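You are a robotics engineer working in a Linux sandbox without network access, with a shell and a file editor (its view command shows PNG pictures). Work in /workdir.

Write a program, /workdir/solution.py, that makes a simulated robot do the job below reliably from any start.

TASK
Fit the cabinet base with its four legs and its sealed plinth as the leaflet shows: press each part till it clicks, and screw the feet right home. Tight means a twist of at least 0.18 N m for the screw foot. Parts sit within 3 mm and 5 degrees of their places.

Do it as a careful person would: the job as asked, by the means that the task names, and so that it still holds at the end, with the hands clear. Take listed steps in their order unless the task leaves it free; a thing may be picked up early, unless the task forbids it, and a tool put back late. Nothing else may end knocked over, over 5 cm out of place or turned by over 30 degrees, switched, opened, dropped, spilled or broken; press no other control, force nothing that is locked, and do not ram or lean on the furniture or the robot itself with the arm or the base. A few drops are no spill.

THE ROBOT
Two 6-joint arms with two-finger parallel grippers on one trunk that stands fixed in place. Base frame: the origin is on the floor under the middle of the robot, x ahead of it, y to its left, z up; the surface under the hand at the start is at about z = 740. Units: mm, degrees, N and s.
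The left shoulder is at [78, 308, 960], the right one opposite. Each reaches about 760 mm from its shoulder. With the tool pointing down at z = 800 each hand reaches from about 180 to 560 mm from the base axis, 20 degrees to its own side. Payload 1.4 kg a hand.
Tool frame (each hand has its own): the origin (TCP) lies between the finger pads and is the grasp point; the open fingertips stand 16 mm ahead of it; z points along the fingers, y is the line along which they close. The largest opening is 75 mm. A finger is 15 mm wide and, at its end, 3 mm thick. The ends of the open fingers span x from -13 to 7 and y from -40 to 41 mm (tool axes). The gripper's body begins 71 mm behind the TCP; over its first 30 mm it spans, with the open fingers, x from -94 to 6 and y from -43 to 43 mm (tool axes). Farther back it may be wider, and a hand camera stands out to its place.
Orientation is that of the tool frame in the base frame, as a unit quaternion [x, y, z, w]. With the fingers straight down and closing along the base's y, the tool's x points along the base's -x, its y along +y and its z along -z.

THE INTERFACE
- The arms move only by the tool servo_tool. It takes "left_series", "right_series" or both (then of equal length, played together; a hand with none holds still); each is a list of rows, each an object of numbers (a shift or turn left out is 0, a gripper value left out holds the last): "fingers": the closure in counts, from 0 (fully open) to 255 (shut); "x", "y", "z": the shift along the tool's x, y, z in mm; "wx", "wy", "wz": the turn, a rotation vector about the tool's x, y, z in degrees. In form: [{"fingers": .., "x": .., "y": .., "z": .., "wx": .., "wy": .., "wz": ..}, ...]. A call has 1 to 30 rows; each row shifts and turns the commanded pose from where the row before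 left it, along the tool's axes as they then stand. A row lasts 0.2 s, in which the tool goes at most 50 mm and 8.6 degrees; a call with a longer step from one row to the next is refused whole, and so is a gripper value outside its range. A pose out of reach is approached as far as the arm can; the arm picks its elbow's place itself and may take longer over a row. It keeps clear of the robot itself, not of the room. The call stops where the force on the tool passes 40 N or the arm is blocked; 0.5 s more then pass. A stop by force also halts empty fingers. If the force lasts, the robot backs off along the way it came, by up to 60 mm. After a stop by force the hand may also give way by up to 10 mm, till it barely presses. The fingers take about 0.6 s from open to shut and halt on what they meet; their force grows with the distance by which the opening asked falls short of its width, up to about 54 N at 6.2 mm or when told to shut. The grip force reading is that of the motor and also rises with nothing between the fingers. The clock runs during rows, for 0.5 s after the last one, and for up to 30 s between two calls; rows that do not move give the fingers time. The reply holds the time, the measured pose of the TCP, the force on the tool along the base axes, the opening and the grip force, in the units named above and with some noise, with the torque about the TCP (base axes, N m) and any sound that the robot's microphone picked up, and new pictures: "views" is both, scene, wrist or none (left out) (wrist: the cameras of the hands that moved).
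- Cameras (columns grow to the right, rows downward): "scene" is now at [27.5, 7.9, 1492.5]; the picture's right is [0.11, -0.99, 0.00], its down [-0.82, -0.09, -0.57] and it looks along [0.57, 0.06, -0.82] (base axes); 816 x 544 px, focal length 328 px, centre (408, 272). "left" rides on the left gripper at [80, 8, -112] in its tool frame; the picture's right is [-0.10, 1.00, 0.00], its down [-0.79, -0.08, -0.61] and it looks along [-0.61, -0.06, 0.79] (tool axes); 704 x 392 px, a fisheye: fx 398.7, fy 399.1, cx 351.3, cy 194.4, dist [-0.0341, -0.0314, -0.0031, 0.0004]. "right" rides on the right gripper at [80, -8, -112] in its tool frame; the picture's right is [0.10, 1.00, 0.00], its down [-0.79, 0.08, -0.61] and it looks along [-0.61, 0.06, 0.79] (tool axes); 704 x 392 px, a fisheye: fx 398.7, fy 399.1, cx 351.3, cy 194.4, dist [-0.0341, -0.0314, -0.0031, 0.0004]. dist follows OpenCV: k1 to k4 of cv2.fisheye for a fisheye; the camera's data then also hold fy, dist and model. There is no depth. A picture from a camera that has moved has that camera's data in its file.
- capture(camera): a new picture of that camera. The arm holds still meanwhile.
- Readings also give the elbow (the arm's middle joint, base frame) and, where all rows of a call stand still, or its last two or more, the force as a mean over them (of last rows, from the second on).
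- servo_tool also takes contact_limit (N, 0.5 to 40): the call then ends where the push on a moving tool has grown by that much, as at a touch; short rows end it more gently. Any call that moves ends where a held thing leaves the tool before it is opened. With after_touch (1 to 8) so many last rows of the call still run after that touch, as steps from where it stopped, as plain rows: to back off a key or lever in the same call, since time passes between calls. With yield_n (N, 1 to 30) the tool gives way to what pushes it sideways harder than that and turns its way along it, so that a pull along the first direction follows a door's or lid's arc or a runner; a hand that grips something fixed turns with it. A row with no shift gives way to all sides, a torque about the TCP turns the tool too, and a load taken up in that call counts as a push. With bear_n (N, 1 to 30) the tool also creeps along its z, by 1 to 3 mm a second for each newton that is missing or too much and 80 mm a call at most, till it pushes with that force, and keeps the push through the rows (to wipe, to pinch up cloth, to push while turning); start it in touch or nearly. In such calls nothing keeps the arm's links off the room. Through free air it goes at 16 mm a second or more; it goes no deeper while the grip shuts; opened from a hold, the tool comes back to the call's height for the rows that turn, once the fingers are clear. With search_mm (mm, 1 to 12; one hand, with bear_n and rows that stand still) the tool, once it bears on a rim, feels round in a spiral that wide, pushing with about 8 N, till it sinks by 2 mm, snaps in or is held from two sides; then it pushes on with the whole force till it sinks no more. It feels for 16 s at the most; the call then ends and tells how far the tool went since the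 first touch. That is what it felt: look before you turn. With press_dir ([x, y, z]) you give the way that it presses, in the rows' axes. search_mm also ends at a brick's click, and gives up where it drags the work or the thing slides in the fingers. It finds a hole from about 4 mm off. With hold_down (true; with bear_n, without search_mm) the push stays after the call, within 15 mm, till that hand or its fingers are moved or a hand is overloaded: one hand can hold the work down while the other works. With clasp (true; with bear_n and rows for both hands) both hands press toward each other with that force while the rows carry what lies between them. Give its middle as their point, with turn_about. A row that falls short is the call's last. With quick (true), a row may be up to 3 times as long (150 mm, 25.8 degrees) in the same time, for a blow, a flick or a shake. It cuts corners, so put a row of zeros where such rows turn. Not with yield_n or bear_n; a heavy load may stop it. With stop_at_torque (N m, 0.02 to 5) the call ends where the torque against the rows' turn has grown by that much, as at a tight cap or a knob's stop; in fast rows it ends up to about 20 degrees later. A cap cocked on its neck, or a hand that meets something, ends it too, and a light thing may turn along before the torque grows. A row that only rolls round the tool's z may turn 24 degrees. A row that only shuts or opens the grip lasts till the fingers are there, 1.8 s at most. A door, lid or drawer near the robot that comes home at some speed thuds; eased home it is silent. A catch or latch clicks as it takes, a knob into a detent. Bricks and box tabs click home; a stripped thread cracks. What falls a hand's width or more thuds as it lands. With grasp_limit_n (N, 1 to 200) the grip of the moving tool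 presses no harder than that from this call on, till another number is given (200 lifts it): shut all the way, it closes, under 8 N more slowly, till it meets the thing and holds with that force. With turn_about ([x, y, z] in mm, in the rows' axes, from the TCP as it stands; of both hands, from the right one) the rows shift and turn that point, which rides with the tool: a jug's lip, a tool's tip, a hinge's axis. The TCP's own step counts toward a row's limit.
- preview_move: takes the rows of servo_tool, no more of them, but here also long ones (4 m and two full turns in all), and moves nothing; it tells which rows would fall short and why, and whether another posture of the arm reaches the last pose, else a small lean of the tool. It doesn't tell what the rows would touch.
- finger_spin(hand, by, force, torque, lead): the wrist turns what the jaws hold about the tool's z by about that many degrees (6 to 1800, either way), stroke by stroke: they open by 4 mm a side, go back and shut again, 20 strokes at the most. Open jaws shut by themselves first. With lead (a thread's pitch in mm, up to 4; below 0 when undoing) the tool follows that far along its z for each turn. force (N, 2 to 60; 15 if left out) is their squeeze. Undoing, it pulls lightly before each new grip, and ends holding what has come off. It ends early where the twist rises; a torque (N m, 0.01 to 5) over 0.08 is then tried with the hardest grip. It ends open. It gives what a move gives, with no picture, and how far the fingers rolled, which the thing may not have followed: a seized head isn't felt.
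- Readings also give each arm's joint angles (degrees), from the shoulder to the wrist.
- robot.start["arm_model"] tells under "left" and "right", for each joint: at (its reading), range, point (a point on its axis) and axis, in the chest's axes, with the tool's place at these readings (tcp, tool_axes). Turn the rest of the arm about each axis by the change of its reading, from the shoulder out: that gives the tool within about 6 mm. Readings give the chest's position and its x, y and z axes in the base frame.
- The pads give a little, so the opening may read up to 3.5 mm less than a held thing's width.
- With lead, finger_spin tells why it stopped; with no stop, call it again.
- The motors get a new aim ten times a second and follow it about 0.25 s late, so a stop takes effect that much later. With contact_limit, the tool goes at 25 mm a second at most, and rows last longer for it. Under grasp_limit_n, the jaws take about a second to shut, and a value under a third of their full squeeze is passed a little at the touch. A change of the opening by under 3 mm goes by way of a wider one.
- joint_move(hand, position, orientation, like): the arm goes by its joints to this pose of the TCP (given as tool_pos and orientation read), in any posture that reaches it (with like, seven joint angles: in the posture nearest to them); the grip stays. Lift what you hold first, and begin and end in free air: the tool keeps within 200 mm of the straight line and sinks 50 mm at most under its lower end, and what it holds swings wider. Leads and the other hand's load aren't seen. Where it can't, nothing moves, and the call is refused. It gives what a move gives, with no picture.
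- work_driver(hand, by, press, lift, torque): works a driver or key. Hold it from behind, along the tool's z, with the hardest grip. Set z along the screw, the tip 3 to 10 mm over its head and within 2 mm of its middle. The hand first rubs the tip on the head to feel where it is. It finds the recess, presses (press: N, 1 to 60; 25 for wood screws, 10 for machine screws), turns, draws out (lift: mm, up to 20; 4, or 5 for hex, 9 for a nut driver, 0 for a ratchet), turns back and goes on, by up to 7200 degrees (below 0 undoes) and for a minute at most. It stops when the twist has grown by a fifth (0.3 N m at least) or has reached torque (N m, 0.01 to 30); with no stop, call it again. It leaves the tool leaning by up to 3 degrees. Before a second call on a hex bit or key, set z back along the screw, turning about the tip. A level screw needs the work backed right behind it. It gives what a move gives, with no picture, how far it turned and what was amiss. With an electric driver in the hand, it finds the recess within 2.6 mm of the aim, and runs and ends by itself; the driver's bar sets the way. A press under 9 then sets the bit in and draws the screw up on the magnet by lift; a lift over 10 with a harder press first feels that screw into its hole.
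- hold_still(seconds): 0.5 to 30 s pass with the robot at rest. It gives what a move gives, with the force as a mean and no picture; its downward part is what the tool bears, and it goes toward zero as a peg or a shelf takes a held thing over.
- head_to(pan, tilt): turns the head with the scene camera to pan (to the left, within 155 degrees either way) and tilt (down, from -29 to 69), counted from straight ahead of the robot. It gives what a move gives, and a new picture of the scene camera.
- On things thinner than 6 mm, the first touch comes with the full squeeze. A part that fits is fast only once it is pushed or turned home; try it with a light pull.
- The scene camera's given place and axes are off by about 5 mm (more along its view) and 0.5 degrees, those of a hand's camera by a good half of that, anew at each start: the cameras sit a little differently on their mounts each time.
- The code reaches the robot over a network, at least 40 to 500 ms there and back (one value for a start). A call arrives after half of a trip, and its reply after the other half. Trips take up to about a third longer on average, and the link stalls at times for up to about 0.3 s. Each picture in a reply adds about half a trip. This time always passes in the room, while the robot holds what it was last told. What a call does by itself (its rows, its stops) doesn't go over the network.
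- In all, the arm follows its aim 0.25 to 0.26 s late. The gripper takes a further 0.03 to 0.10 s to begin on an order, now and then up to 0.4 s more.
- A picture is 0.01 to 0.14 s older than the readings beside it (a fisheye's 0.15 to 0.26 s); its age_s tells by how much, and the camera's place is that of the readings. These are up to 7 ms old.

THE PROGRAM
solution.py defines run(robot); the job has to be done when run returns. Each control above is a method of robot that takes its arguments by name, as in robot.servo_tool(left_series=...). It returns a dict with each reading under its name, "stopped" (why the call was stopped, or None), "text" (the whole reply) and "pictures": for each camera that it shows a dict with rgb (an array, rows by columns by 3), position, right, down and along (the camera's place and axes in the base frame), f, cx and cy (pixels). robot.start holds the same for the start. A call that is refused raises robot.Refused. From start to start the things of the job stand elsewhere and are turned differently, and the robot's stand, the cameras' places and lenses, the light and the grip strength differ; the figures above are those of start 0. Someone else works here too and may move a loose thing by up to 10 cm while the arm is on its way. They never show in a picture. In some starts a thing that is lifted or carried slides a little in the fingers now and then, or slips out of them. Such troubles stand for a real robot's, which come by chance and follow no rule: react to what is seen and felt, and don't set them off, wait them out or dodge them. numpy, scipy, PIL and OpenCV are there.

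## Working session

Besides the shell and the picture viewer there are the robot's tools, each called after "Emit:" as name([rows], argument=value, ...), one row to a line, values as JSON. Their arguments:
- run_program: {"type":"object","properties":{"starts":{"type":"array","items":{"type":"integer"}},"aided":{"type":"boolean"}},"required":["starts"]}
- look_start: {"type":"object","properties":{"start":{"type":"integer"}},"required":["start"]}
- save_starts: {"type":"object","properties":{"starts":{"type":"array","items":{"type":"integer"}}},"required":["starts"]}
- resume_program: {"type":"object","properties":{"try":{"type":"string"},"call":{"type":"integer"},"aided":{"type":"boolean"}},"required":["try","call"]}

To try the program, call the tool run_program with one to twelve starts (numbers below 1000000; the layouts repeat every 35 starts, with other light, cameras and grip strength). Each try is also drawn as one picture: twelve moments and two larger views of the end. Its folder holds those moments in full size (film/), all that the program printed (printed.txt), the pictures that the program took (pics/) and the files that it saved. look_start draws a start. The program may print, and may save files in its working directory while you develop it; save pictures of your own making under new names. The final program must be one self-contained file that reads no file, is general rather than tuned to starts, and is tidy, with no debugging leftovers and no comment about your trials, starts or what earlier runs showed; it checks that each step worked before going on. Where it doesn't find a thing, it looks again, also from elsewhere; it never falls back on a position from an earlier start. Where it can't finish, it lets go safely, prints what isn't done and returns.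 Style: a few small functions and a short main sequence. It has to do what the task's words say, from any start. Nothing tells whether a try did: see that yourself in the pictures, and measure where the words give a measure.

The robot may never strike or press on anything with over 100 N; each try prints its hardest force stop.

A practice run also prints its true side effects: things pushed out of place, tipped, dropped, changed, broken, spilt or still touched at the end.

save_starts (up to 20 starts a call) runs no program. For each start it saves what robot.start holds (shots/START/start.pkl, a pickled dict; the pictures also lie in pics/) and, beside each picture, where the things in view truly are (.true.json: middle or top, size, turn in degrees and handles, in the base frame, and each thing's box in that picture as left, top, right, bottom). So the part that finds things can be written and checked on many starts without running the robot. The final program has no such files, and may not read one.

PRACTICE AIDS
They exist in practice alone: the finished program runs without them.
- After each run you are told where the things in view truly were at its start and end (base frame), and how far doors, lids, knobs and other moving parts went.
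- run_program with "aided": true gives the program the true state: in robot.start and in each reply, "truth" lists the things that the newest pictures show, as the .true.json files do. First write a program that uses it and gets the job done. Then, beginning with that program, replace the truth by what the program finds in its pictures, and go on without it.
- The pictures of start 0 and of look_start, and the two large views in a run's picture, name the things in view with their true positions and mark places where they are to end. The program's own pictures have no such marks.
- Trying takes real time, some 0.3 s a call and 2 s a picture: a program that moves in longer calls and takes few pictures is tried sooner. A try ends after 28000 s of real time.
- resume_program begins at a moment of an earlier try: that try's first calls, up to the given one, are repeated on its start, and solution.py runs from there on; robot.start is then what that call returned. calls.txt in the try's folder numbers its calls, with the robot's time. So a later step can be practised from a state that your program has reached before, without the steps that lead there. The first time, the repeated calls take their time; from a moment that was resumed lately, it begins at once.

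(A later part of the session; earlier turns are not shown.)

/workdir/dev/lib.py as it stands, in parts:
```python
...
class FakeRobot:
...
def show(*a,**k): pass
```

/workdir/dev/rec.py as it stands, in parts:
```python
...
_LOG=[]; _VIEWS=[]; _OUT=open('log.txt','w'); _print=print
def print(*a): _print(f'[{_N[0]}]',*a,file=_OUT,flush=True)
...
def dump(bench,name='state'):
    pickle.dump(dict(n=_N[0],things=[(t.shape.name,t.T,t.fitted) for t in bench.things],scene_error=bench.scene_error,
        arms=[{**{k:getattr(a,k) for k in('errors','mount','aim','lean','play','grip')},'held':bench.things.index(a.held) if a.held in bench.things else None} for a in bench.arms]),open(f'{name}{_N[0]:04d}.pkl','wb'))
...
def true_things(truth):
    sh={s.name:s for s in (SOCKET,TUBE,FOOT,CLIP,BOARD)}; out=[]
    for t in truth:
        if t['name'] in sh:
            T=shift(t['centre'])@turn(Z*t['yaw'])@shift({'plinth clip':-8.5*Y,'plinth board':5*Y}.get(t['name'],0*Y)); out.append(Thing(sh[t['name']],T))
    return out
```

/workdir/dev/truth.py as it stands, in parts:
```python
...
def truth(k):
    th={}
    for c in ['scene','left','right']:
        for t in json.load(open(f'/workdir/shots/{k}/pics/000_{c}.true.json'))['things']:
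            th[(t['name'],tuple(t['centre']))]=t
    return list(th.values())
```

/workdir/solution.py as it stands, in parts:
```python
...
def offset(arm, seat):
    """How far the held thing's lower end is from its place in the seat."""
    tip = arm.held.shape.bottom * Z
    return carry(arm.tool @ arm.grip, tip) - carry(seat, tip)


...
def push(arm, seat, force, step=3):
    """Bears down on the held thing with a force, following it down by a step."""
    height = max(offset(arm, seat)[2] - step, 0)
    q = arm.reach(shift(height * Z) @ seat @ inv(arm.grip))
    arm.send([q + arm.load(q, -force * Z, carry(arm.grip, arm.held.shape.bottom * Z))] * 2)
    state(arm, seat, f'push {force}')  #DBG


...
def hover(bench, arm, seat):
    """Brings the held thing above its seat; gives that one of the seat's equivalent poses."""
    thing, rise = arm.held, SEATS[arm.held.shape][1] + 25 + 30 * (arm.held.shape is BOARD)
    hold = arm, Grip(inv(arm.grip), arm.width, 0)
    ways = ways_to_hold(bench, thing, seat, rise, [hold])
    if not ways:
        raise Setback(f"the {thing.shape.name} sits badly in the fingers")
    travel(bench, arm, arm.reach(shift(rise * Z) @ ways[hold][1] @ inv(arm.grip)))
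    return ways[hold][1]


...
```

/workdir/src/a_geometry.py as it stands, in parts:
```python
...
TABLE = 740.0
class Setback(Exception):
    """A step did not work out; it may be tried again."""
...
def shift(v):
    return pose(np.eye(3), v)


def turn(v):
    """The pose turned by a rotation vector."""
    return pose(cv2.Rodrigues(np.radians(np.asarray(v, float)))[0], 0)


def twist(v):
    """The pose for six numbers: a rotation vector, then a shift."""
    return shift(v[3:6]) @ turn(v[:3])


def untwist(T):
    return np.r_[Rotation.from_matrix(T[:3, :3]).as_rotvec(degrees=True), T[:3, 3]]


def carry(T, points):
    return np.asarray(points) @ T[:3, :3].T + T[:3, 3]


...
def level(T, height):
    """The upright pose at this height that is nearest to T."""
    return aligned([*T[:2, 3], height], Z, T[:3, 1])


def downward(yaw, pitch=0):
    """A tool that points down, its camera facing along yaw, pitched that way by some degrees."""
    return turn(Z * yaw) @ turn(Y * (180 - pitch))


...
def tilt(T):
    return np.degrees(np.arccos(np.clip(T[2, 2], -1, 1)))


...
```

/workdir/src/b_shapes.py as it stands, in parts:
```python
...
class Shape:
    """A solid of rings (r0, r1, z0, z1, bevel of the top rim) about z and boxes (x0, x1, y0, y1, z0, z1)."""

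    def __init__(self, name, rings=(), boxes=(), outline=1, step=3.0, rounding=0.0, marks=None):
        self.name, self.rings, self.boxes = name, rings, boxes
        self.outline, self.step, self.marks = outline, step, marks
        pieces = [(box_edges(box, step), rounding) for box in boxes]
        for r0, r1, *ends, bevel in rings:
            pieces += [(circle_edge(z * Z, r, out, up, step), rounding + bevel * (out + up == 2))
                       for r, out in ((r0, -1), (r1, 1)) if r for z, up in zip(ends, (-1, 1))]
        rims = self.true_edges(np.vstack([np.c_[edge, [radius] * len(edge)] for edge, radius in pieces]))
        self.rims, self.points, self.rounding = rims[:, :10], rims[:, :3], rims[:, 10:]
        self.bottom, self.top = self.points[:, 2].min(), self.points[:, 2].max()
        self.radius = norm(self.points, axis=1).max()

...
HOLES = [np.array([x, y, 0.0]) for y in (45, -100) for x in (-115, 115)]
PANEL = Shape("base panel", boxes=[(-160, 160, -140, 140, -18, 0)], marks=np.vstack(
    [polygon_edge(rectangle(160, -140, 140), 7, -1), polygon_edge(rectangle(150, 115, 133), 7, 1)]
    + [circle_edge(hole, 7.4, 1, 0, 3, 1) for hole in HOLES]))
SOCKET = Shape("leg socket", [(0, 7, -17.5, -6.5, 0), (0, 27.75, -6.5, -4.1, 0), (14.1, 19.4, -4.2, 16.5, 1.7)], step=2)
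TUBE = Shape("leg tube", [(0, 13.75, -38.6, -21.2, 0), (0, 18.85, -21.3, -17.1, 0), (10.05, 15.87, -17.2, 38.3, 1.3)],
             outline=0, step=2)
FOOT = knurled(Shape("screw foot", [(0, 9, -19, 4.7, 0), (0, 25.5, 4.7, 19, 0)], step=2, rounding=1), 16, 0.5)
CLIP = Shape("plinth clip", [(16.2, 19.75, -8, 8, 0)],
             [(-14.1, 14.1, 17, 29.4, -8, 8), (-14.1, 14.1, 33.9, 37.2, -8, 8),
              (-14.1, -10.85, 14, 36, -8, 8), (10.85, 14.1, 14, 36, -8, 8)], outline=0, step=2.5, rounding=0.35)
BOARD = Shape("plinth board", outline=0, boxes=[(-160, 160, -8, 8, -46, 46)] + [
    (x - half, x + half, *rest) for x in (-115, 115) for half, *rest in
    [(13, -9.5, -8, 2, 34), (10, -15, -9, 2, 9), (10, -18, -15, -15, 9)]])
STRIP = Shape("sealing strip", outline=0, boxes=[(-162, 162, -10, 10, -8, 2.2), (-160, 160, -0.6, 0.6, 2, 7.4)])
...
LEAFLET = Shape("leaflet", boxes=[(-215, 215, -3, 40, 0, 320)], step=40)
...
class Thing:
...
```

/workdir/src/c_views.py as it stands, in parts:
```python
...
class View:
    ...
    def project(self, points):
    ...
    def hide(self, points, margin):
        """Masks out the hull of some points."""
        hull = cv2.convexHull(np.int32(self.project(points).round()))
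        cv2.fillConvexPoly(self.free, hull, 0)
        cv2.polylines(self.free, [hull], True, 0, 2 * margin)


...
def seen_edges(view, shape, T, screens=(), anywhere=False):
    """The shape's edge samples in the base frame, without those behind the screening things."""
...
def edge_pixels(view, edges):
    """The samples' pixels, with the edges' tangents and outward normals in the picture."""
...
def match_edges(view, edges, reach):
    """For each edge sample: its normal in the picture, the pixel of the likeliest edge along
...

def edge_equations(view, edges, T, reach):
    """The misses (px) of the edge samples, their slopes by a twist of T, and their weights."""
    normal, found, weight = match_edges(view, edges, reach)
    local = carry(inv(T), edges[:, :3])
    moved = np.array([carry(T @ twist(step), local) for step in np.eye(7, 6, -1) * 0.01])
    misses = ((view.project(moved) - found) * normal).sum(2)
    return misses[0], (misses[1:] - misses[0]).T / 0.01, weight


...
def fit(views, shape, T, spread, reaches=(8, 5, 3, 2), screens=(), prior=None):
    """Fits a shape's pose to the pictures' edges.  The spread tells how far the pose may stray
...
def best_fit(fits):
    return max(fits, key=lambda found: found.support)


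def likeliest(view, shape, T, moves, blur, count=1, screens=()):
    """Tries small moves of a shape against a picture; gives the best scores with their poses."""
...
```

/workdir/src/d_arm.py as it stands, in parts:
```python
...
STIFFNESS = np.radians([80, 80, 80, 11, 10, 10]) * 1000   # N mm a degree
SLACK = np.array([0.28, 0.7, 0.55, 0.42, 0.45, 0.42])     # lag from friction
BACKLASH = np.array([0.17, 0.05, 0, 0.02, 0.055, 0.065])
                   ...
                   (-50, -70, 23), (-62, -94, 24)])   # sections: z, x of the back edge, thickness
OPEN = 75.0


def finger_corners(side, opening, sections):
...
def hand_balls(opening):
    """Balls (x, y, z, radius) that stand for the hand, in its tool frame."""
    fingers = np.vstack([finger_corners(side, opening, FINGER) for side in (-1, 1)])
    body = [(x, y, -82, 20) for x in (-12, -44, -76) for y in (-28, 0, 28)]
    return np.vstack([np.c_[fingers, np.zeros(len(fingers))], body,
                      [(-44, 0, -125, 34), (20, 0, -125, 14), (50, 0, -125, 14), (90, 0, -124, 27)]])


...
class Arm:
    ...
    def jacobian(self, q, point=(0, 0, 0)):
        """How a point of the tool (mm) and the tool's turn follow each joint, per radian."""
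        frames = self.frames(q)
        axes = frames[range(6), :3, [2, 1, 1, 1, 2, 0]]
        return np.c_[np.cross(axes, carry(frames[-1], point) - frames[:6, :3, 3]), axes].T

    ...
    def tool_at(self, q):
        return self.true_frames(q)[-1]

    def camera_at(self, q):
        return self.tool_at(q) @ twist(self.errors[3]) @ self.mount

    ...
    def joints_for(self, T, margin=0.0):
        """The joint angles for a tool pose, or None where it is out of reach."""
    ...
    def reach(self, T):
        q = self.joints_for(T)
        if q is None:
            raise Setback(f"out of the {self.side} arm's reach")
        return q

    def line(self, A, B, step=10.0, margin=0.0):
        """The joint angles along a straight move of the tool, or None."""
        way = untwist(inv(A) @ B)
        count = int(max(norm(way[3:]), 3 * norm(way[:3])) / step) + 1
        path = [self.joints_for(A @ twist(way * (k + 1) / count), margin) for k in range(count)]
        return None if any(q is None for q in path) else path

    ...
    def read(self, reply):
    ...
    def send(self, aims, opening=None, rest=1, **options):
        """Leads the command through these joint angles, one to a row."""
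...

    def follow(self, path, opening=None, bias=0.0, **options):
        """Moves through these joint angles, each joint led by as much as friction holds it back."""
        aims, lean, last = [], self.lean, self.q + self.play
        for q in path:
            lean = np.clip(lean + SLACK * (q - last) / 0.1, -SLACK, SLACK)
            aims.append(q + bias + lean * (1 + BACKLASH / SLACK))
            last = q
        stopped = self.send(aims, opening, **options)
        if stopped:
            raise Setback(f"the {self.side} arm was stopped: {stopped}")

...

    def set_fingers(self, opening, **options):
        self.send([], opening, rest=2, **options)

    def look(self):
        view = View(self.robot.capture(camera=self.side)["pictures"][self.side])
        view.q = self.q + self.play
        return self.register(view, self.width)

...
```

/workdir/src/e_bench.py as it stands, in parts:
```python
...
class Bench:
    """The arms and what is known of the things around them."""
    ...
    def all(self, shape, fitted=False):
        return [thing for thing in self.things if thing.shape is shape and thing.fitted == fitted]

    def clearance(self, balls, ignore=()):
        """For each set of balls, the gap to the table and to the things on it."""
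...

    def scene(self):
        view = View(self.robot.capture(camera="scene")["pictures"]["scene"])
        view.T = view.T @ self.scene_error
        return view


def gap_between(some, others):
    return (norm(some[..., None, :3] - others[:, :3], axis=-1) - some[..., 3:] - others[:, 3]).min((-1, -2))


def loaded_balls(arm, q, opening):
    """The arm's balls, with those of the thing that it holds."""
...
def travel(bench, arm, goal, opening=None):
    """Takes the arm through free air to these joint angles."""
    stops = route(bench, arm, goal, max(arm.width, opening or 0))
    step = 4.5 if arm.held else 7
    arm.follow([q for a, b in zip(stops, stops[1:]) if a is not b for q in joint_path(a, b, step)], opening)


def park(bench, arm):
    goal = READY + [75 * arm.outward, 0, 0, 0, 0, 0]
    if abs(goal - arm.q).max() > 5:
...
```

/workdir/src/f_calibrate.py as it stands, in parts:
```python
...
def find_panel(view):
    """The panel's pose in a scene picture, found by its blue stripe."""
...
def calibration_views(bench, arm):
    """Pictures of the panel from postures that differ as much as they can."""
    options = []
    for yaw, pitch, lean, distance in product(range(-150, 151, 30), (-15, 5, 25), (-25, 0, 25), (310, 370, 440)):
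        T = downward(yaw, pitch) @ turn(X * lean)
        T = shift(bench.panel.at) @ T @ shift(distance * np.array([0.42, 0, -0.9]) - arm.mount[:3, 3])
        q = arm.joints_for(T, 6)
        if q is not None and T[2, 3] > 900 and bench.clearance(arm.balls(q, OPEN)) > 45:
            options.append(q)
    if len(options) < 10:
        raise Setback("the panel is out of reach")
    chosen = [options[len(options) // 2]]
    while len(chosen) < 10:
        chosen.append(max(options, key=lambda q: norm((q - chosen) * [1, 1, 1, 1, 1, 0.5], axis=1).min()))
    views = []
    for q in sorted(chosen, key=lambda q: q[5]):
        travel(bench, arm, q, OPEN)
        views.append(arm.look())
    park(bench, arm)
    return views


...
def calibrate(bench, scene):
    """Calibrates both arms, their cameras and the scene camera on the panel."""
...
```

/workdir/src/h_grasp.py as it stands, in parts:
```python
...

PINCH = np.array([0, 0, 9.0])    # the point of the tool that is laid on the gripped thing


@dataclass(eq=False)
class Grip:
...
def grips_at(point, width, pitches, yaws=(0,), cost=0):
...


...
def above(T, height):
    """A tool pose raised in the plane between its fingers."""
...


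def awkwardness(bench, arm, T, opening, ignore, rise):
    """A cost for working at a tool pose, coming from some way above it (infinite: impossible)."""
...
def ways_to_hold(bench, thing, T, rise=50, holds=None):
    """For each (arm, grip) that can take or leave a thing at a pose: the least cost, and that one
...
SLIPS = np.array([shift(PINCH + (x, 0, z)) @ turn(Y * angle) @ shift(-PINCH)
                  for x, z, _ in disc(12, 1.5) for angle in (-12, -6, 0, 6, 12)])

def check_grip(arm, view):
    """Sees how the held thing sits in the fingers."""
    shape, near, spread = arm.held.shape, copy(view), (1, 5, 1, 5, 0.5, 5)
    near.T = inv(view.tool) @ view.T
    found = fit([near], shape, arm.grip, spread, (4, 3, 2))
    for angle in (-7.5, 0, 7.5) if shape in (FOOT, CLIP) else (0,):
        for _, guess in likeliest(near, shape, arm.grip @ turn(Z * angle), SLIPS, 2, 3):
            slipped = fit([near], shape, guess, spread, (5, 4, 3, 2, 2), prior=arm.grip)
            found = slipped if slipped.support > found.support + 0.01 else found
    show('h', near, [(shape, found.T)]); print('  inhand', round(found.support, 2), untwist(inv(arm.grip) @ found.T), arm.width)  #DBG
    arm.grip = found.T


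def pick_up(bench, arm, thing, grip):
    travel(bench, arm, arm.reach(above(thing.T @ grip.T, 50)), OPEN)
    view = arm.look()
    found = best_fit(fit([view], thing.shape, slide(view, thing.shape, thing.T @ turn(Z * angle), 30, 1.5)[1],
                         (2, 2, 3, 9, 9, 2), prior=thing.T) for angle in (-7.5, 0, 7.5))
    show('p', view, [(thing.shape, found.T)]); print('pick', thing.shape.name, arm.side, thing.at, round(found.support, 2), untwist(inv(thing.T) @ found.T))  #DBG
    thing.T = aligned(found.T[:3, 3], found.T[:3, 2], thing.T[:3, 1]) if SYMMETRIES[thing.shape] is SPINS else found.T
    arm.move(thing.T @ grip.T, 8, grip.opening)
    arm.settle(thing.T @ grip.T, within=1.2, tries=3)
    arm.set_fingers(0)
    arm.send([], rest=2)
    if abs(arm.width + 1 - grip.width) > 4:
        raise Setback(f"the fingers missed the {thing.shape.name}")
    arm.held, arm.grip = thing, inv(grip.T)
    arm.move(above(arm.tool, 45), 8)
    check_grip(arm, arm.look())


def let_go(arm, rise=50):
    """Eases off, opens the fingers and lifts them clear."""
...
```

View /tmp/m.png

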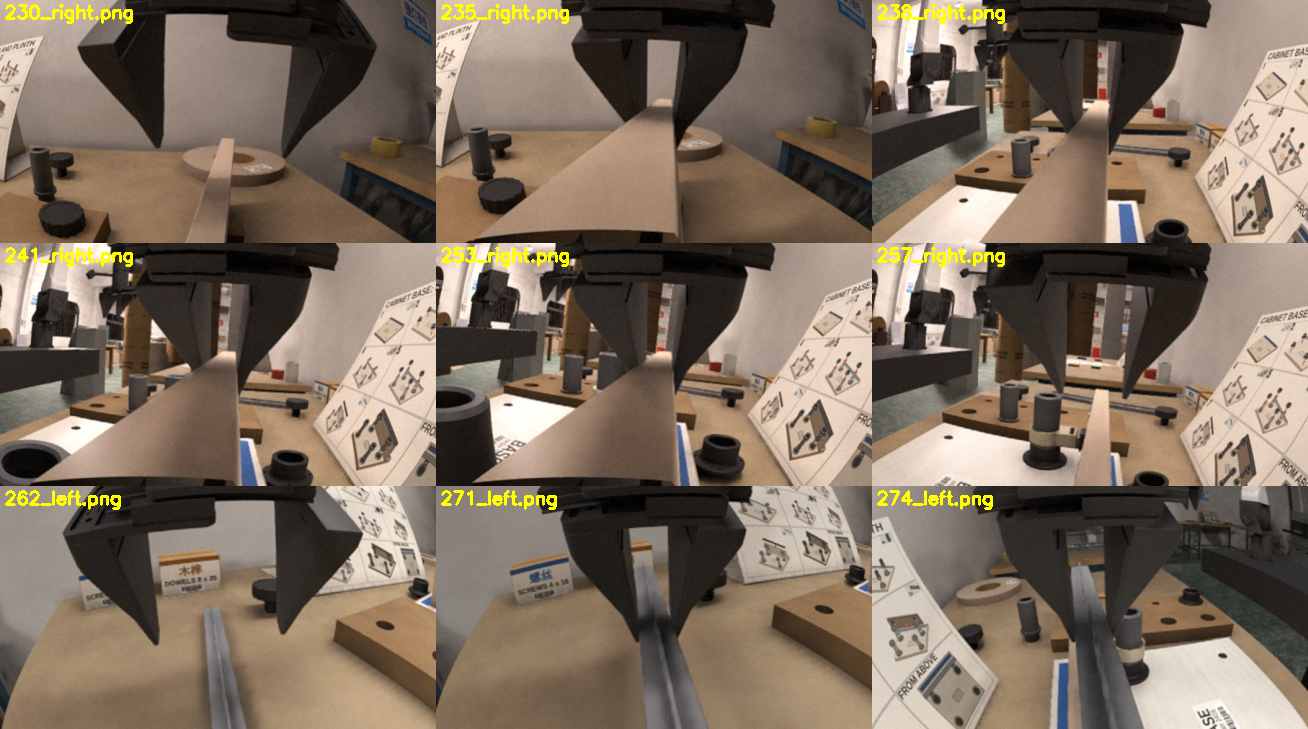

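```bash
cd /workdir && python3 - <<'E'
s=open('src/d_arm.py').read()
a=s.index('    def follow('); b=s.index('    def set_fingers(')
s=s[:a]+'''    def lead_for(self, q, point, force, torque=(0, 0, 0)):
        """How far the command has to lead for a point of the tool to exert a force and torque (N mm)."""
        return self.jacobian(q, point).T @ np.r_[force, torque] / STIFFNESS

    def burden(self, q):
        return self.lead_for(q, self.grip[:3, 3], self.held.shape.weight * Z) if self.held else np.zeros(6)

    def follow(self, path, opening=None, bias=0.0, **options):
        """Moves through these joint angles, each joint led by as much as friction holds it back."""
        aims, lean, last = [], self.lean, self.q + self.play
        for q in path:
            lean = np.clip(lean + SLACK * (q - last) / 0.1, -SLACK, SLACK)
            aims.append(q + bias + self.burden(q) + lean * (1 + BACKLASH / SLACK))
            last = q
        stopped = self.send(aims, opening, **options)
        if stopped and "stop_at_torque" not in options:
            raise Setback(f"the {self.side} arm was {stopped}")
        return stopped

    def move(self, T, step=10.0, opening=None):
        """Moves the tool straight to a pose, by a step (mm) a row."""
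        path = self.line(self.tool, T, step)
        if path is None:
            raise Setback(f"out of the {self.side} arm's reach")
        self.follow(path, opening)

    def nudge(self, wanted, tries):
        """Turns joints by what a function still asks for, learning how far each has to be led."""
        leads = self.aim - self.q - 0.6 * self.lean + 0.6 * np.outer([-1, 1], SLACK)
        for _ in range(tries):
            change = wanted()
            moved, ways = abs(change) > 0.07, (np.int32(change > 0), range(6))
            if not moved.any():
                return
            self.send([np.where(moved, self.q + change + leads[ways], self.aim)], rest=0)
            leads[ways] = np.where(moved, self.aim - self.q, leads[ways])

    def settle(self, T, within=1.2, tries=3):
        """Brings the fingertips to where the pose T has them.  The wrist makes up for what the
        large joints, which stick more, have left."""
        goal, ease = self.reach(T), np.array([0.15, 0.25, 0.3, 1, 1, 0.3])

        def wanted():
            miss, change = carry(T, PINCH) - carry(self.tool, PINCH), goal - self.q - self.play
            if norm(miss[:2]) < within and abs(miss[2]) < 1.8 and abs(change).max() < 1.2:
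                return np.zeros(6)
            slope, change = np.radians(self.jacobian(self.q, PINCH)[:3]), change * (abs(change) > 0.5)
            gain = (slope * ease ** 2).T
            return change + gain @ solve(slope @ gain + np.diag([0.3, 0.3, 2]), miss - slope @ change)

        self.nudge(wanted, tries)

    def dip(self, T, point, depth, twist_within):
        """Lowers a point of the tool through where the pose T has it, and on by a depth.  The
        wrist takes aim first and the shoulder then moves alone, so friction cannot bend the way."""
        def changes():
            miss = np.r_[carry(T, point) - carry(self.tool, point), np.radians(untwist(T @ inv(self.tool))[2])]
            return solve(np.radians(self.jacobian(self.q, point))[[0, 1, 2, 5]][:, [1, 3, 4, 5]], miss)

        def wanted():
            wrist = changes()[1:]
            print('      trim', changes().round(2).tolist())  #DBG
            return np.r_[0, 0, 0, np.clip(wrist, -3, 3)] * (abs(wrist) > [0.09, 0.12, twist_within]).any()

        self.nudge(wanted, 8)
        self.sink(carry(self.tool, point)[2] - carry(T, point)[2] + depth, point)

    def sink(self, depth, point=PINCH):
        """Lowers (or raises) a point of the tool by the shoulder alone."""
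        aim, change = self.aim.copy(), -depth / np.radians(self.jacobian(self.q, point)[2, 1])
        aim[1] = self.q[1] + self.burden(self.q)[1] + change + np.sign(change) * SLACK[1]
        self.send(list(np.linspace(self.aim, aim, 7)[1:]))

    def relax(self):
        self.send(list(np.linspace(self.aim, self.q, 3)[1:]))
        self.lean = np.zeros(6)

'''+s[b:]
s=s.replace('OPEN = 75.0\n','OPEN = 75.0\nPINCH = np.array([0, 0, 9.0])    # the point of the tool that is laid on a gripped thing\n')
open('src/d_arm.py','w').write(s)

s=open('src/b_shapes.py').read()
s=s.replace("rounding=0.0, marks=None):","rounding=0.0, marks=None, weight=0.3):").replace("self.outline, self.step, self.marks = outline, step, marks","self.outline, self.step, self.marks, self.weight = outline, step, marks, weight")
s=s.replace('Shape("plinth board", outline=0,','Shape("plinth board", outline=0, weight=3,')
open('src/b_shapes.py','w').write(s)

s=open('src/c_views.py').read()
a=s.index('def edge_equations'); b=s.index('@dataclass')
s=s[:a]+'''def edge_slopes(view, edges, T):
    """How far (px) a twist of T moves each edge sample along its normal in the picture."""
    at, _, normal = edge_pixels(view, edges)
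    moved = np.array([carry(T @ twist(step) @ inv(T), edges[:, :3]) for step in np.eye(6) * 0.01])
    return ((view.project(moved) - at) * normal).sum(2).T / 0.01


def edge_equations(view, edges, T, reach):
    """The misses (px) of the edge samples, their slopes and their weights."""
    normal, found, weight = match_edges(view, edges, reach)
    return ((view.project(edges[:, :3]) - found) * normal).sum(1), edge_slopes(view, edges, T), weight


'''+s[b:]
open('src/c_views.py','w').write(s)

s=open('src/e_bench.py').read()
s=s.replace('''    def scene(self):''','''    def move_panel(self, T):
        change, self.panel.T = T @ inv(self.panel.T), T
        for thing in self.things:
            if thing.fitted:
                thing.T = change @ thing.T

    def scene(self):''')
s=s.rstrip('\n')+'''


def vantages(bench, arm, point, distances, gap=30):
    """Postures in free air from which the hand's camera looks at a point."""
    other = bench.other(arm)
    other_balls, postures = loaded_balls(other, other.q, other.width), []
    for yaw, pitch, lean, distance in product(range(-150, 151, 30), (-15, 5, 25), (-25, 0, 25), distances):
        T = shift(point) @ downward(yaw, pitch) @ turn(X * lean)
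        q = arm.joints_for(T @ shift(distance * np.array([0.42, 0, -0.9]) - arm.mount[:3, 3]), 6)
        if q is not None:
            balls = arm.balls(q, OPEN)
            if min(bench.clearance(balls), gap_between(balls, other_balls)) > gap:
                postures.append(q)
    return postures


'''
open('src/e_bench.py','w').write(s)

s=open('src/f_calibrate.py').read()
a=s.index('    options = []\n'); b=s.index('    if len(options) < 10')
s=s[:a]+'''    options = [q for q in vantages(bench, arm, bench.panel.at, (310, 370, 440), 45) if arm.tool_at(q)[2, 3] > 900]
'''+s[b:]
open('src/f_calibrate.py','w').write(s)

s=open('src/h_grasp.py').read()
s=s.replace('PINCH = np.array([0, 0, 9.0])    # the point of the tool that is laid on the gripped thing\n\n\n','')
a=s.index('STEEP ='); b=s.index('SPINS =')
s=s[:a]+'''def grips_along(shape, height, width, yaws):
    """Grips across a long thing; the hand may lean further where it is nearer to an end."""
    body = hand_balls(width)[-13:]
    grips = [grip for x in range(-80, 81, 40)
             for grip in grips_at((x, 0, height), width, range(-30, 71, 10), yaws, abs(x) / 2)]
    return [grip for grip in grips if (shape.distance(carry(grip.T, body[:, :3])) > body[:, 3]).all()]


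STEEP = range(-30, 61, 15)
GRIPS = {SOCKET: grips_at(8.5 * Z, 38, range(-40, 71, 10)) + grips_at(-5.5 * Z, 56, range(60, 301, 10)),
         TUBE: grips_at(24 * Z, 32, range(-135, 136, 15)),
         FOOT: grips_at(11.5 * Z, 51, range(-180, 180, 15)),
         CLIP: grips_at(2.5 * Z, 39.5, STEEP, (70, 90, 110, 250, 270, 290))
         + grips_at((0, 8.7, 2.5), 57, STEEP, (0, 180)),
         BOARD: grips_along(BOARD, 28, 16, (0, 180)),
         STRIP: grips_along(STRIP, 1, 20, (0,))}
'''+s[b:]
a=s.index('def check_grip'); b=s.index('def pick_up')
s=s[:a]+'''def check_grip(arm, views):
    """Sees how the held thing sits in the fingers; the first view is the arm's own."""
    shape, spread, views = arm.held.shape, (1, 5, 1, 5, 0.5 * len(views) ** 2, 5), [copy(view) for view in views]
    for view in views:
        view.T = inv(views[0].tool) @ view.T
    found = fit(views, shape, arm.grip, spread, (4, 3, 2))
    for angle in (-7.5, 0, 7.5) if shape in (FOOT, CLIP) else (0,):
        for _, guess in likeliest(views[-1], shape, arm.grip @ turn(Z * angle), SLIPS, 2, 3):
            slipped = fit(views, shape, guess, spread, (7, 5, 3, 2, 2), prior=arm.grip)
            found = slipped if slipped.support > found.support + 0.01 else found
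    [show(f'h{k}', v, [(shape, found.T)]) for k, v in enumerate(views)]; print('  inhand', round(found.support, 2), untwist(inv(arm.grip) @ found.T), arm.width)  #DBG
    arm.grip = found.T


'''+s[b:]
s=s.replace("    check_grip(arm, arm.look())\n","    if thing.shape.rings:\n        check_grip(arm, [arm.look()])\n")
open('src/h_grasp.py','w').write(s)
E
cat > src/i_insert.py <<'E'
# ---------------------------------------------------------------- putting a part in its seat
# A seat is a part's pose in the panel's frame when it is home.

DEPTH = {SOCKET: 11, TUBE: 17, CLIP: 55.5, FOOT: 21.5, BOARD: 13.5, STRIP: 8}   # how far a part goes in


def offset(bench, arm, seat):
    """How far the held thing's lower end is from its place in the seat."""
    tip = arm.held.shape.bottom * Z
    return carry(arm.tool @ arm.grip, tip) - carry(bench.panel.T @ seat, tip)


def hide_arm(view, arm):
    balls = arm.balls(arm.q, arm.width)
    corners = balls[:, None, :3] + balls[:, None, 3:] * np.vstack([np.eye(3), -np.eye(3)])
    for piece in (corners[:-20], corners[-20:-7], corners[-7:]):
        view.hide(piece.reshape(-1, 3), 3)
    return view


def panel_in(bench, view):
    """The panel's pose as a view has it."""
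    screens = [Thing(arm.held.shape, arm.tool @ arm.grip) for arm in bench.arms if arm.held]
    screens += [thing for thing in bench.things if thing.fitted]
    found = fit([view], PANEL, bench.panel.T, (0.3, 0.3, 0.5, 3, 3, 1), screens=screens,
                prior=level(bench.panel.T, TABLE + 18))
    show('t', view, [(PANEL, found.T)]); print('  panel', round(found.support, 2), untwist(inv(bench.panel.T) @ found.T))  #DBG
    return found.T


def sight(bench, arm):
    """Looks at the panel and at the held thing; the other hand watches a long one too."""
    views = [arm.look()]
    bench.move_panel(panel_in(bench, views[0]))
    if not arm.held.shape.rings:
        views.append(hide_arm(bench.other(arm).look(), arm))
        views[1].T = bench.panel.T @ inv(panel_in(bench, views[1])) @ views[1].T
    check_grip(arm, views)


def post_watcher(bench, arm):
    """Takes the other hand to where it best sees the held thing and the panel."""
    watcher = bench.other(arm)
    blank = watcher.look()

    def doubt(q):
        view, total = copy(blank), 0
        view.T, view.free = watcher.camera_at(q), blank.free.copy()
        hide_arm(view, arm)
        held = Thing(arm.held.shape, shift(-20 * Z) @ arm.tool @ arm.grip)
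        for thing, screens in ((held, []), (bench.panel, [held])):
            edges = seen_edges(view, thing.shape, thing.T, screens)
            slopes = edge_slopes(view, edges, held.T) / [1, 1, 2.5, 1, 1, 0.5]
            total += np.trace(inv(slopes.T @ slopes + 0.1 * np.eye(6)))
        return total

    for q in sorted(vantages(bench, watcher, carry(arm.tool, arm.grip[:3, 3]) - 20 * Z, (270, 350), 40), key=doubt)[:5]:
        try:
            print('watch', q, doubt(q))  #DBG
            return travel(bench, watcher, q, OPEN)
        except Setback:
            continue
    raise Setback("the other hand cannot watch")


def hover(bench, arm, seat):
    """Brings the held thing above its seat; gives the handiest of the seat's equivalent poses."""
    thing, rise = arm.held, DEPTH[arm.held.shape] + 25
    hold = arm, Grip(inv(arm.grip), arm.width, 0)
    ways = ways_to_hold(bench, thing, bench.panel.T @ seat, rise, [hold])
    if not ways:
        raise Setback(f"the {thing.shape.name} sits badly in the fingers")
    stand_off = 12 * Y * (thing.shape is BOARD)
    travel(bench, arm, arm.reach(ways[hold][1] @ shift(stand_off) @ inv(arm.grip) + shift(rise * Z) - np.eye(4)))
    if not thing.shape.rings:
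        post_watcher(bench, arm)
    seat = inv(bench.panel.T) @ ways[hold][1]
    sight(bench, arm)
    return seat


def enter(bench, arm, seat, tries=10):
    """Dips the held thing into the seat's mouth, trying round about it until it slips in."""
    shape, depth = arm.held.shape, DEPTH[arm.held.shape]
    for k in range(tries):
        mouth = shift(depth * Z + carry(turn(Z * 137.5 * k), np.sqrt(max(k - 1, 0)) * X)) @ seat
        poised = shift(6 * Z) @ bench.panel.T @ mouth @ inv(arm.grip)
        arm.move(poised, 5)
        arm.settle(poised, 2.5)
        sight(bench, arm)
        state(bench, arm, mouth, 'poised')  #DBG
        tip = carry(arm.grip, (-15 if shape is BOARD else shape.bottom) * Z)
        arm.dip(bench.panel.T @ mouth @ inv(arm.grip), tip, 8, 0.4 if shape.rings else 0.1)
        state(bench, arm, mouth, f'dip {k}')  #DBG
        miss = offset(bench, arm, seat)
        if thread_takes(bench, arm, seat) if shape is FOOT else miss[2] < depth - 4.5 and norm(miss[:2]) < 4:
            return
        arm.sink(-6)
    raise Setback(f"the {shape.name} does not go in")


def push(bench, arm, seat, force):
    """Bears down on the held thing with a force, following it down."""
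    height = max(offset(bench, arm, seat)[2] - 3, 0)
    q = arm.reach(shift(height * Z) @ bench.panel.T @ seat @ inv(arm.grip))
    arm.send([q + arm.lead_for(q, carry(arm.grip, arm.held.shape.bottom * Z), -force * Z)] * 2)
    state(bench, arm, seat, f'push {force}')  #DBG


def press_home(bench, arm, seat, clicks):
    if offset(bench, arm, seat)[2] > 12:
        arm.move(shift(5 * Z) @ bench.panel.T @ seat @ inv(arm.grip), 5)
    for force in (4, 8, 12) if arm.held.shape is CLIP else (4, 8, 12, 16, 20, 24):
        if arm.clicks > clicks:
            break
        push(bench, arm, seat, force)


E
cat > src/j_screw.py <<'E'
# ---------------------------------------------------------------- screwing a foot home

LEAD = 5.0   # mm a turn


def spin(arm, T, grip, angle, step, lead=0.0):
    """As much as can be reached of the path that turns a grip clockwise about a pose's axis."""
    path = []
    for turned in np.linspace(0, angle, int(abs(angle) / step) + 2)[1:]:
        q = arm.joints_for(T @ twist([0, 0, -turned, 0, 0, -turned * lead / 360]) @ grip, 1)
        if q is None:
            break
        path.append(q)
    return path


def thread_takes(bench, arm, seat):
    """Gives the held foot a first turn and tries it with a light pull."""
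    foot = shift(-1 * Z) @ arm.tool @ arm.grip
    path = spin(arm, foot, inv(arm.grip), 40, 6, LEAD)
    arm.follow(path, bias=arm.lead_for(arm.q, PINCH, -3 * Z))
    state(bench, arm, seat, 'turned')  #DBG
    arm.relax()
    arm.sink(-5)
    sight(bench, arm)
    state(bench, arm, seat, 'pulled')  #DBG
    return offset(bench, arm, seat)[2] < DEPTH[FOOT] - 0.5


def longest_stroke(bench, arm, foot):
    """The grip (in the foot's frame) from which the arm can turn a foot furthest, and how far."""
    strokes = []
    for grip in grips_at(11.5 * Z, 51, range(-15, 61, 15)):
        tools = [turn(-Z * angle) @ grip.T for angle in range(0, 360, 10)]
        free = [awkwardness(bench, arm, foot.T @ tool, 70, [foot], 30) < 60 for tool in tools]
        strokes += [(10 * (2 * free + [False])[k:].index(False) - 10 - grip.cost, tool) for k, tool in enumerate(tools)]
    angle, tool = max(strokes, key=lambda stroke: stroke[0])
    if angle < 20:
        raise Setback("there is no room to turn the foot")
    return tool, angle


def foot_height(bench, arm, foot, guess):
    """How far a foot still stands above its seat."""
    view = arm.look()
    bench.move_panel(panel_in(bench, view))
    found = best_fit(fit([view], FOOT, foot.T @ shift(guess * Z) @ turn(Z * angle), (0.3, 0.3, 5, 0.5, 0.5, 4))
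                     for angle in (-7.5, 0, 7.5))
    show('f', view, [(FOOT, found.T)]); print('  foot', round(found.support, 2), untwist(inv(foot.T) @ found.T), tr(FOOT, foot.at))  #DBG
    return found.T[2, 3] - foot.at[2]


def screw_home(bench, arm, foot):
    tool, stroke = longest_stroke(bench, arm, foot)
    print('stroke', stroke, tilt(tool))  #DBG
    height = DEPTH[FOOT] - 2
    travel(bench, arm, arm.reach(foot.T @ shift((height + 30) * Z) @ tool), 70)
    arm.move(foot.T @ shift(height * Z) @ tool)
    for _ in range(int(2200 / stroke)):
        height = foot_height(bench, arm, foot, height)
        start, left = foot.T @ shift(height * Z), 360 * height / LEAD
        arm.settle(start @ tool, 1.5, 2)
        arm.set_fingers(0)
        angle, step = (min(stroke, left - 60), 8) if left > 100 else (stroke, 2)
        stopped = arm.follow(spin(arm, start, tool, angle, step, LEAD), bias=arm.lead_for(arm.q, PINCH, -3 * Z),
                             stop_at_torque=0.25)
        print('   stroke', angle, step, untwist(inv(start) @ arm.tool @ inv(tool)), arm.force, _LOG[-1][2][arm.side + '_torque'])  #DBG
        if stopped:
            for tq in (100, 200, 300, 300, 400, 400, 500, 500):  #DBG
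                arm.send([arm.q + arm.lead_for(arm.q, PINCH, -3 * Z, -tq * Z)] * 2); arm.look()  #DBG
                print('   tight', tq, untwist(inv(start) @ arm.tool @ inv(tool)), _LOG[-2][2][arm.side + '_torque'], tr(FOOT, foot.at))  #DBG
            arm.relax()
        arm.set_fingers(70)
        if stopped:
            return arm.move(above(arm.tool, 40))
        height -= angle * LEAD / 360
        arm.follow(spin(arm, foot.T @ shift(height * Z) @ turn(-Z * angle), tool, -angle, 8))
    raise Setback("a foot does not get tight")


E
cat > dev/x.py <<'E'
def tr(shape,near):
    return [(t['centre'],t['yaw'],t['tilt']) for t in TRUTH['t'] or [] if t['name']=={'sealing strip':'plinth seal'}.get(shape.name,shape.name) and norm(np.array(t['centre'])-near)<50],[(t['centre'][:2],t['yaw']) for t in TRUTH['t'] or [] if 'panel' in t['name']]
def state(b,a,seat,tag=''):
    goal=b.panel.T@seat; P=inv(goal)@a.tool@a.grip; o=offset(b,a,seat); print('   ',tag,o,'rot',untwist(P)[:3],'F',a.force,tr(a.held.shape,goal[:3,3])[0] if tag in('poised','pulled') else '')
def xfetch(b,shape,seat):
    things=b.all(shape); W=ways_to_hold(b,things[0],b.panel.T@seat,DEPTH[shape]+25); c=[]
    for t in things:
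        for h,(cost,T) in ways_to_hold(b,t,t.T,holds=list(W)).items(): c.append((cost+W[h][0],t,T,h))
    cost,t,t.T,(a,g)=min(c,key=lambda c:c[0]); print('plan',round(cost),'pitch',round(180-tilt(g.T)),g.T[:3,3],g.width)
    park(b,b.other(a)); pick_up(b,a,t,g); return a,t,g
def xfit(b,shape,seat,tries=6):
    a,t,g=xfetch(b,shape,seat); s=hover(b,a,seat); a.send([]); dump(b); n=a.clicks; enter(b,a,s,tries)
    if shape is not FOOT: press_home(b,a,s,n); a.relax(); sight(b,a); state(b,a,s,'relaxed')
    let_go(a); t.T=b.panel.T@seat; t.fitted=True; a.look(); print('  true',tr(shape,t.at)); a.send([]); dump(b)
    if shape is FOOT: screw_home(b,a,t); dump(b)
def xseat(shape,k): return shift(HOLES[k]+Z*{SOCKET:6.5,TUBE:45,CLIP:36,FOOT:82}[shape])
E
cat > dev/m3.py <<'E'
@harness
def run(robot):
    b=Bench(robot)
    for a in b.arms: park(b,a)
    sc=b.scene(); b.panel=Thing(PANEL,find_panel(sc)); b.things+=[b.panel]+true_things([t for t in TRUTH['t'] if t['tilt']<5])
    tp=[t for t in TRUTH['t'] if 'panel' in t['name']][0]; TP=shift(np.array(tp['centre'])+9*Z)@turn(Z*tp['yaw'])
    if tp['centre'][0]==398: b.things+=[Thing(LEAFLET,shift([643,84,740])@turn(Z*-96.6)),Thing(STRIP,shift([523,492,748])@turn(Z*-16))]
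    if tp['centre'][0]==373: b.things+=[Thing(STRIP,shift([383,481,748])@turn(Z*152))]
    calibrate(b,sc)
    for t in b.things[2:]: t.T=b.panel.T@inv(TP)@t.T
    for shape in (SOCKET,TUBE,CLIP):
        for k in (0,1): xfit(b,shape,xseat(shape,k))
    xfit(b,FOOT,xseat(FOOT,1))
    xfit(b,BOARD,shift([0,93.3,46]))
    xfit(b,STRIP,shift([0,93.3,92]))
E
dev/mk.sh dev/m3.py
cat > dev/t27.py <<'E'
from lib import *
from truth import truth
for k in range(35):
    b=Bench(FakeRobot(k)); T=truth(k); p=[t for t in T if 'panel' in t['name']][0]; b.panel=Thing(PANEL,shift(np.array(p['centre'])+9*Z)@turn(Z*p['yaw'])); b.things.append(b.panel)
    for h in HOLES: b.things+=[Thing(TUBE,b.panel.T@shift(h+45*Z),True),Thing(FOOT,b.panel.T@shift(h+82*Z),True)]
    t=[t for t in T if 'board' in t['name']][0]; B=Thing(BOARD,shift(t['centre'])@turn(Z*t['yaw'])@shift(5*Y)); out=[]
    for pull in (0,45):
        W=ways_to_hold(b,B,shift(-pull*X)@b.panel.T@shift([0,93.3,46]),38); P=ways_to_hold(b,B,B.T,holds=list(W)) if W else {}
        c=min([(round(P[h][0]+W[h][0]),h[0].side[0],round(180-tilt(h[1].T)),round(carry(h[1].T,PINCH)[0])) for h in P],default=[h[0].side[0] for h in W][:1])
        S=Thing(STRIP,np.eye(4)); W=ways_to_hold(b,S,shift(-pull*X)@b.panel.T@shift([0,93.3,92]),33)
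        out+=[c,min([(round(W[h][0]),round(180-tilt(h[1].T)),round(carry(h[1].T,PINCH)[0])) for h in W if h[0].side=='left'],default=None)]
        for th in b.things[2:]: th.T=shift(-45*X)@th.T
    print(k,p['centre'][:2],p['yaw'],*out)
E
cd dev; python3 t27.py
```

```text
0 [502.0, -48.0] 11.0 ['l'] (20, 20, 0) ['l'] (17, 10, 0)
1 [328.0, -54.0] -90.0 (28, 'r', 0, 0) (21, 30, 0) (26, 'r', 0, 0) (18, 20, 0)
2 [377.0, -26.0] -85.0 (44, 'r', 20, 0) (22, 30, 0) (31, 'r', 10, 0) (19, 20, 0)
3 [329.0, -52.0] -88.0 (29, 'r', 0, 0) (21, 30, 0) (27, 'r', 0, 0) (18, 20, 0)
4 [461.0, -109.0] -95.0 ['r'] (68, 70, -40) ['l'] (43, 60, -40)
5 [426.0, 54.0] -83.0 (98, 'r', 50, 40) (26, 30, 0) (67, 'r', 40, 40) (20, 20, 0)
6 [477.0, 3.0] -90.0 (107, 'r', 50, 40) (54, 60, -40) (72, 'r', 40, 40) (39, 50, -40)
7 [426.0, -96.0] -90.0 (46, 'r', 30, 0) (41, 60, -40) (34, 'r', 10, 0) (34, 40, -40)
8 [364.0, -41.0] -87.0 (36, 'r', 20, 0) (22, 30, 0) (28, 'r', 0, 0) (19, 20, 0)
9 [420.0, -44.0] -86.0 (55, 'r', 30, 0) (35, 40, -40) (37, 'r', 20, 0) (26, 30, 0)
10 [353.0, -39.0] -87.0 (34, 'r', 10, 0) (21, 30, 0) (27, 'r', 0, 0) (19, 20, 0)
11 [320.0, -94.0] -86.0 (28, 'r', 0, 0) (20, 30, 0) (27, 'r', 0, 0) (18, 20, 0)
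12 [395.0, 9.0] -93.0 (42, 'r', 30, 0) (29, 40, 0) (34, 'r', 20, 0) (20, 20, 0)
13 [504.0, 50.0] -99.0 (103, 'r', 50, 40) None (74, 'r', 40, 40) None
14 [311.0, -101.0] -94.0 (27, 'r', 0, 0) (26, 30, 0) (26, 'r', 0, 0) (21, 30, 0)
15 [373.0, -37.0] -91.0 (36, 'r', 20, 0) (28, 40, 0) (31, 'r', 10, 0) (21, 30, 0)
16 [420.0, -64.0] -91.0 (45, 'r', 30, 0) (38, 50, -40) (35, 'r', 10, 0) (28, 40, 0)
17 [398.0, 10.0] -90.0 (47, 'r', 30, 0) (29, 30, 0) (35, 'r', 20, 0) (20, 20, 0)
18 [321.0, -41.0] -85.0 (29, 'r', 0, 0) (19, 20, 0) (26, 'r', 0, 0) (16, 10, 0)
19 [389.0, 13.0] -93.0 (39, 'r', 30, 0) (27, 30, 0) (33, 'r', 20, 0) (20, 20, 0)
20 [412.0, -43.0] -95.0 ['l'] (39, 50, -40) ['l'] (29, 40, 0)
21 [397.0, -66.0] -91.0 (96, 'r', 0, 40) (36, 40, -40) (101, 'r', 0, 40) (28, 30, 0)
22 [380.0, -87.0] -91.0 (32, 'r', 10, 0) (35, 40, -40) (30, 'r', 0, 0) (27, 30, 0)
23 [422.0, -43.0] 90.0 ['l'] (16, 10, 0) ['l'] (15, 0, 0)
24 [309.0, -42.0] -94.0 (26, 'r', 0, 0) (20, 20, 0) (25, 'r', 0, 0) (17, 10, 0)
25 [517.0, -25.0] -1.0 ['l'] (19, 30, 0) ['l'] (17, 20, 0)
26 [369.0, -45.0] -90.0 (36, 'r', 20, 0) (28, 40, 0) (29, 'r', 0, 0) (21, 30, 0)
27 [455.0, -50.0] -90.0 (81, 'r', 40, 40) (43, 60, -40) (43, 'r', 30, 0) (38, 40, -40)
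28 [463.0, -6.0] -180.0 (28, 'r', 10, 0) (33, 40, 0) (27, 'r', 10, 0) (28, 40, 0)
29 [436.0, 5.0] -93.0 ['l'] (43, 50, -40) ['l'] (29, 40, 0)
30 [432.0, -265.0] -89.0 (51, 'r', 30, 0) None (48, 'r', 30, 0) (52, 70, -40)
31 [420.0, -10.0] -89.0 (115, 'r', 0, 40) (35, 40, 0) ['l'] (22, 30, 0)
32 [308.0, -64.0] -88.0 (27, 'r', 0, 0) (20, 20, 0) (26, 'r', 0, 0) (18, 20, 0)
33 [392.0, -18.0] -90.0 (40, 'r', 30, 0) (28, 40, 0) (34, 'r', 20, 0) (22, 30, 0)
34 [385.0, -101.0] -91.0 (34, 'r', 10, 0) (37, 50, -40) (29, 'r', 0, 0) (27, 40, 0)
```

Emit:
run_program(starts=[15,17], aided=true)

```text
start 15: the program ran to its end; ended at 346 s after 211 calls; force stops 0; side effects: pl tube1 is still touched; picture: runs/017_start15/film.png
truly, at the start (base frame, mm): cabinet base panel middle [373.0, -37.0, 749.0], turned -91.0 degrees; plinth clip middle [462.0, 184.0, 773.0], turned 80.0 degrees; plinth clip middle [464.0, -290.0, 773.0], turned -110.0 degrees; plinth board middle [398.0, -465.0, 792.0], turned -179.0 degrees; leg socket middle [442.0, 346.0, 757.0], turned 179.0 degrees; leg tube middle [275.0, 180.0, 786.0], turned -90.0 degrees; screw foot middle [701.0, 257.0, 759.0], turned -157.0 degrees; leg socket middle [251.0, -340.0, 771.0], turned -98.0 degrees; leg tube middle [264.0, -256.0, 786.0], turned -98.0 degrees; screw foot middle [562.0, -286.0, 760.0], turned -161.0 degrees; leg socket middle [586.0, 29.0, 757.0], turned -18.0 degrees; leg tube middle [284.0, 348.0, 779.0], turned -92.0 degrees; screw foot middle [515.0, 265.0, 762.0], turned -90.0 degrees; leg socket middle [375.0, -548.0, 757.0], turned -13.0 degrees; leg tube middle [704.0, -289.0, 779.0], turned 74.0 degrees; screw foot middle [489.0, -375.0, 762.0], turned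 -98.0 degrees
truly, at the end (base frame, mm): cabinet base panel middle [373.0, -37.0, 749.0], turned -91.0 degrees; plinth clip middle [462.0, 184.0, 773.0], turned 80.0 degrees; plinth clip middle [464.0, -290.0, 773.0], turned -110.0 degrees; plinth board middle [398.0, -465.0, 792.0], turned -179.0 degrees; leg socket middle [419.0, 78.0, 765.0], turned 134.0 degrees; leg tube middle [275.0, 180.0, 786.0], turned -90.0 degrees; screw foot middle [701.0, 257.0, 759.0], turned -157.0 degrees; leg socket middle [251.0, -340.0, 771.0], turned -98.0 degrees; leg tube middle [416.0, -156.0, 821.0], turned -76.0 degrees; screw foot middle [562.0, -286.0, 760.0], turned -161.0 degrees; leg socket middle [586.0, 29.0, 757.0], turned -18.0 degrees; leg tube middle [419.0, 78.0, 803.0], turned -136.0 degrees; screw foot middle [515.0, 265.0, 762.0], turned -90.0 degrees; leg socket middle [417.0, -152.0, 765.0], turned 59.0 degrees; leg tube middle [704.0, -289.0, 779.0], turned 74.0 degrees; screw foot middle [489.0, -375.0, 762.0], turned -98.0 degrees
EXC  a.send([]); dump(b); n=a.clicks; enter(b,a,s,tries)
                                                                                    ~~~~~^^^^^^^^^^^^^
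  File "solution.py", line 1126, in enter
    raise Setback(f"the {shape.name} does not go in")
<run_path>.Setback: the leg tube does not go in

start 17: the program ran to its end; ended at 189 s after 114 calls; force stops 0; side effects: pl socket0 is still touched; picture: runs/017_start17/film.png
truly, at the start (base frame, mm): cabinet base panel middle [398.0, 10.0, 749.0], turned -90.0 degrees; plinth clip middle [436.0, 238.0, 773.0], turned -50.0 degrees; plinth clip middle [480.0, -237.0, 773.0], turned 133.0 degrees; plinth board middle [443.0, -449.0, 792.0], turned 164.0 degrees; leg socket middle [401.0, 567.0, 757.0], turned -76.0 degrees; leg tube middle [275.0, 230.0, 786.0], turned -90.0 degrees; screw foot middle [301.0, 439.0, 759.0], turned -93.0 degrees; leg socket middle [260.0, -302.0, 771.0], turned -93.0 degrees; leg tube middle [586.0, -248.0, 779.0], turned -176.0 degrees; screw foot middle [698.0, -228.0, 759.0], turned -17.0 degrees; leg socket middle [566.0, 74.0, 757.0], turned 127.0 degrees; leg tube middle [355.0, 230.0, 786.0], turned -90.0 degrees; screw foot middle [657.0, 371.0, 759.0], turned -176.0 degrees; leg socket middle [340.0, -306.0, 771.0], turned -93.0 degrees; leg tube middle [345.0, -221.0, 786.0], turned -93.0 degrees; screw foot middle [500.0, -315.0, 762.0], turned -93.0 degrees
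truly, at the end (base frame, mm): cabinet base panel middle [398.0, 10.0, 749.0], turned -90.0 degrees; plinth clip middle [436.0, 238.0, 773.0], turned -50.0 degrees; plinth clip middle [480.0, -237.0, 773.0], turned 133.0 degrees; plinth board middle [443.0, -449.0, 792.0], turned 164.0 degrees; leg socket middle [442.0, 123.0, 781.0], turned -165.0 degrees; leg tube middle [275.0, 230.0, 786.0], turned -90.0 degrees; leg socket middle [260.0, -302.0, 771.0], turned -93.0 degrees; leg tube middle [586.0, -248.0, 779.0], turned -176.0 degrees; screw foot middle [698.0, -228.0, 759.0], turned -17.0 degrees; leg socket middle [566.0, 74.0, 757.0], turned 127.0 degrees; leg tube middle [355.0, 230.0, 786.0], turned -90.0 degrees; screw foot middle [657.0, 371.0, 759.0], turned -176.0 degrees; leg socket middle [340.0, -306.0, 771.0], turned -93.0 degrees; leg tube middle [345.0, -221.0, 786.0], turned -93.0 degrees; screw foot middle [500.0, -315.0, 762.0], turned -93.0 degrees; plinth seal middle [525.0, 492.0, 748.0], turned -16.0 degrees
EXC .send([]); dump(b); n=a.clicks; enter(b,a,s,tries)
                                                                                    ~~~~~^^^^^^^^^^^^^
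  File "solution.py", line 1126, in enter
    raise Setback(f"the {shape.name} does not go in")
<run_path>.Setback: the leg socket does not go in
```

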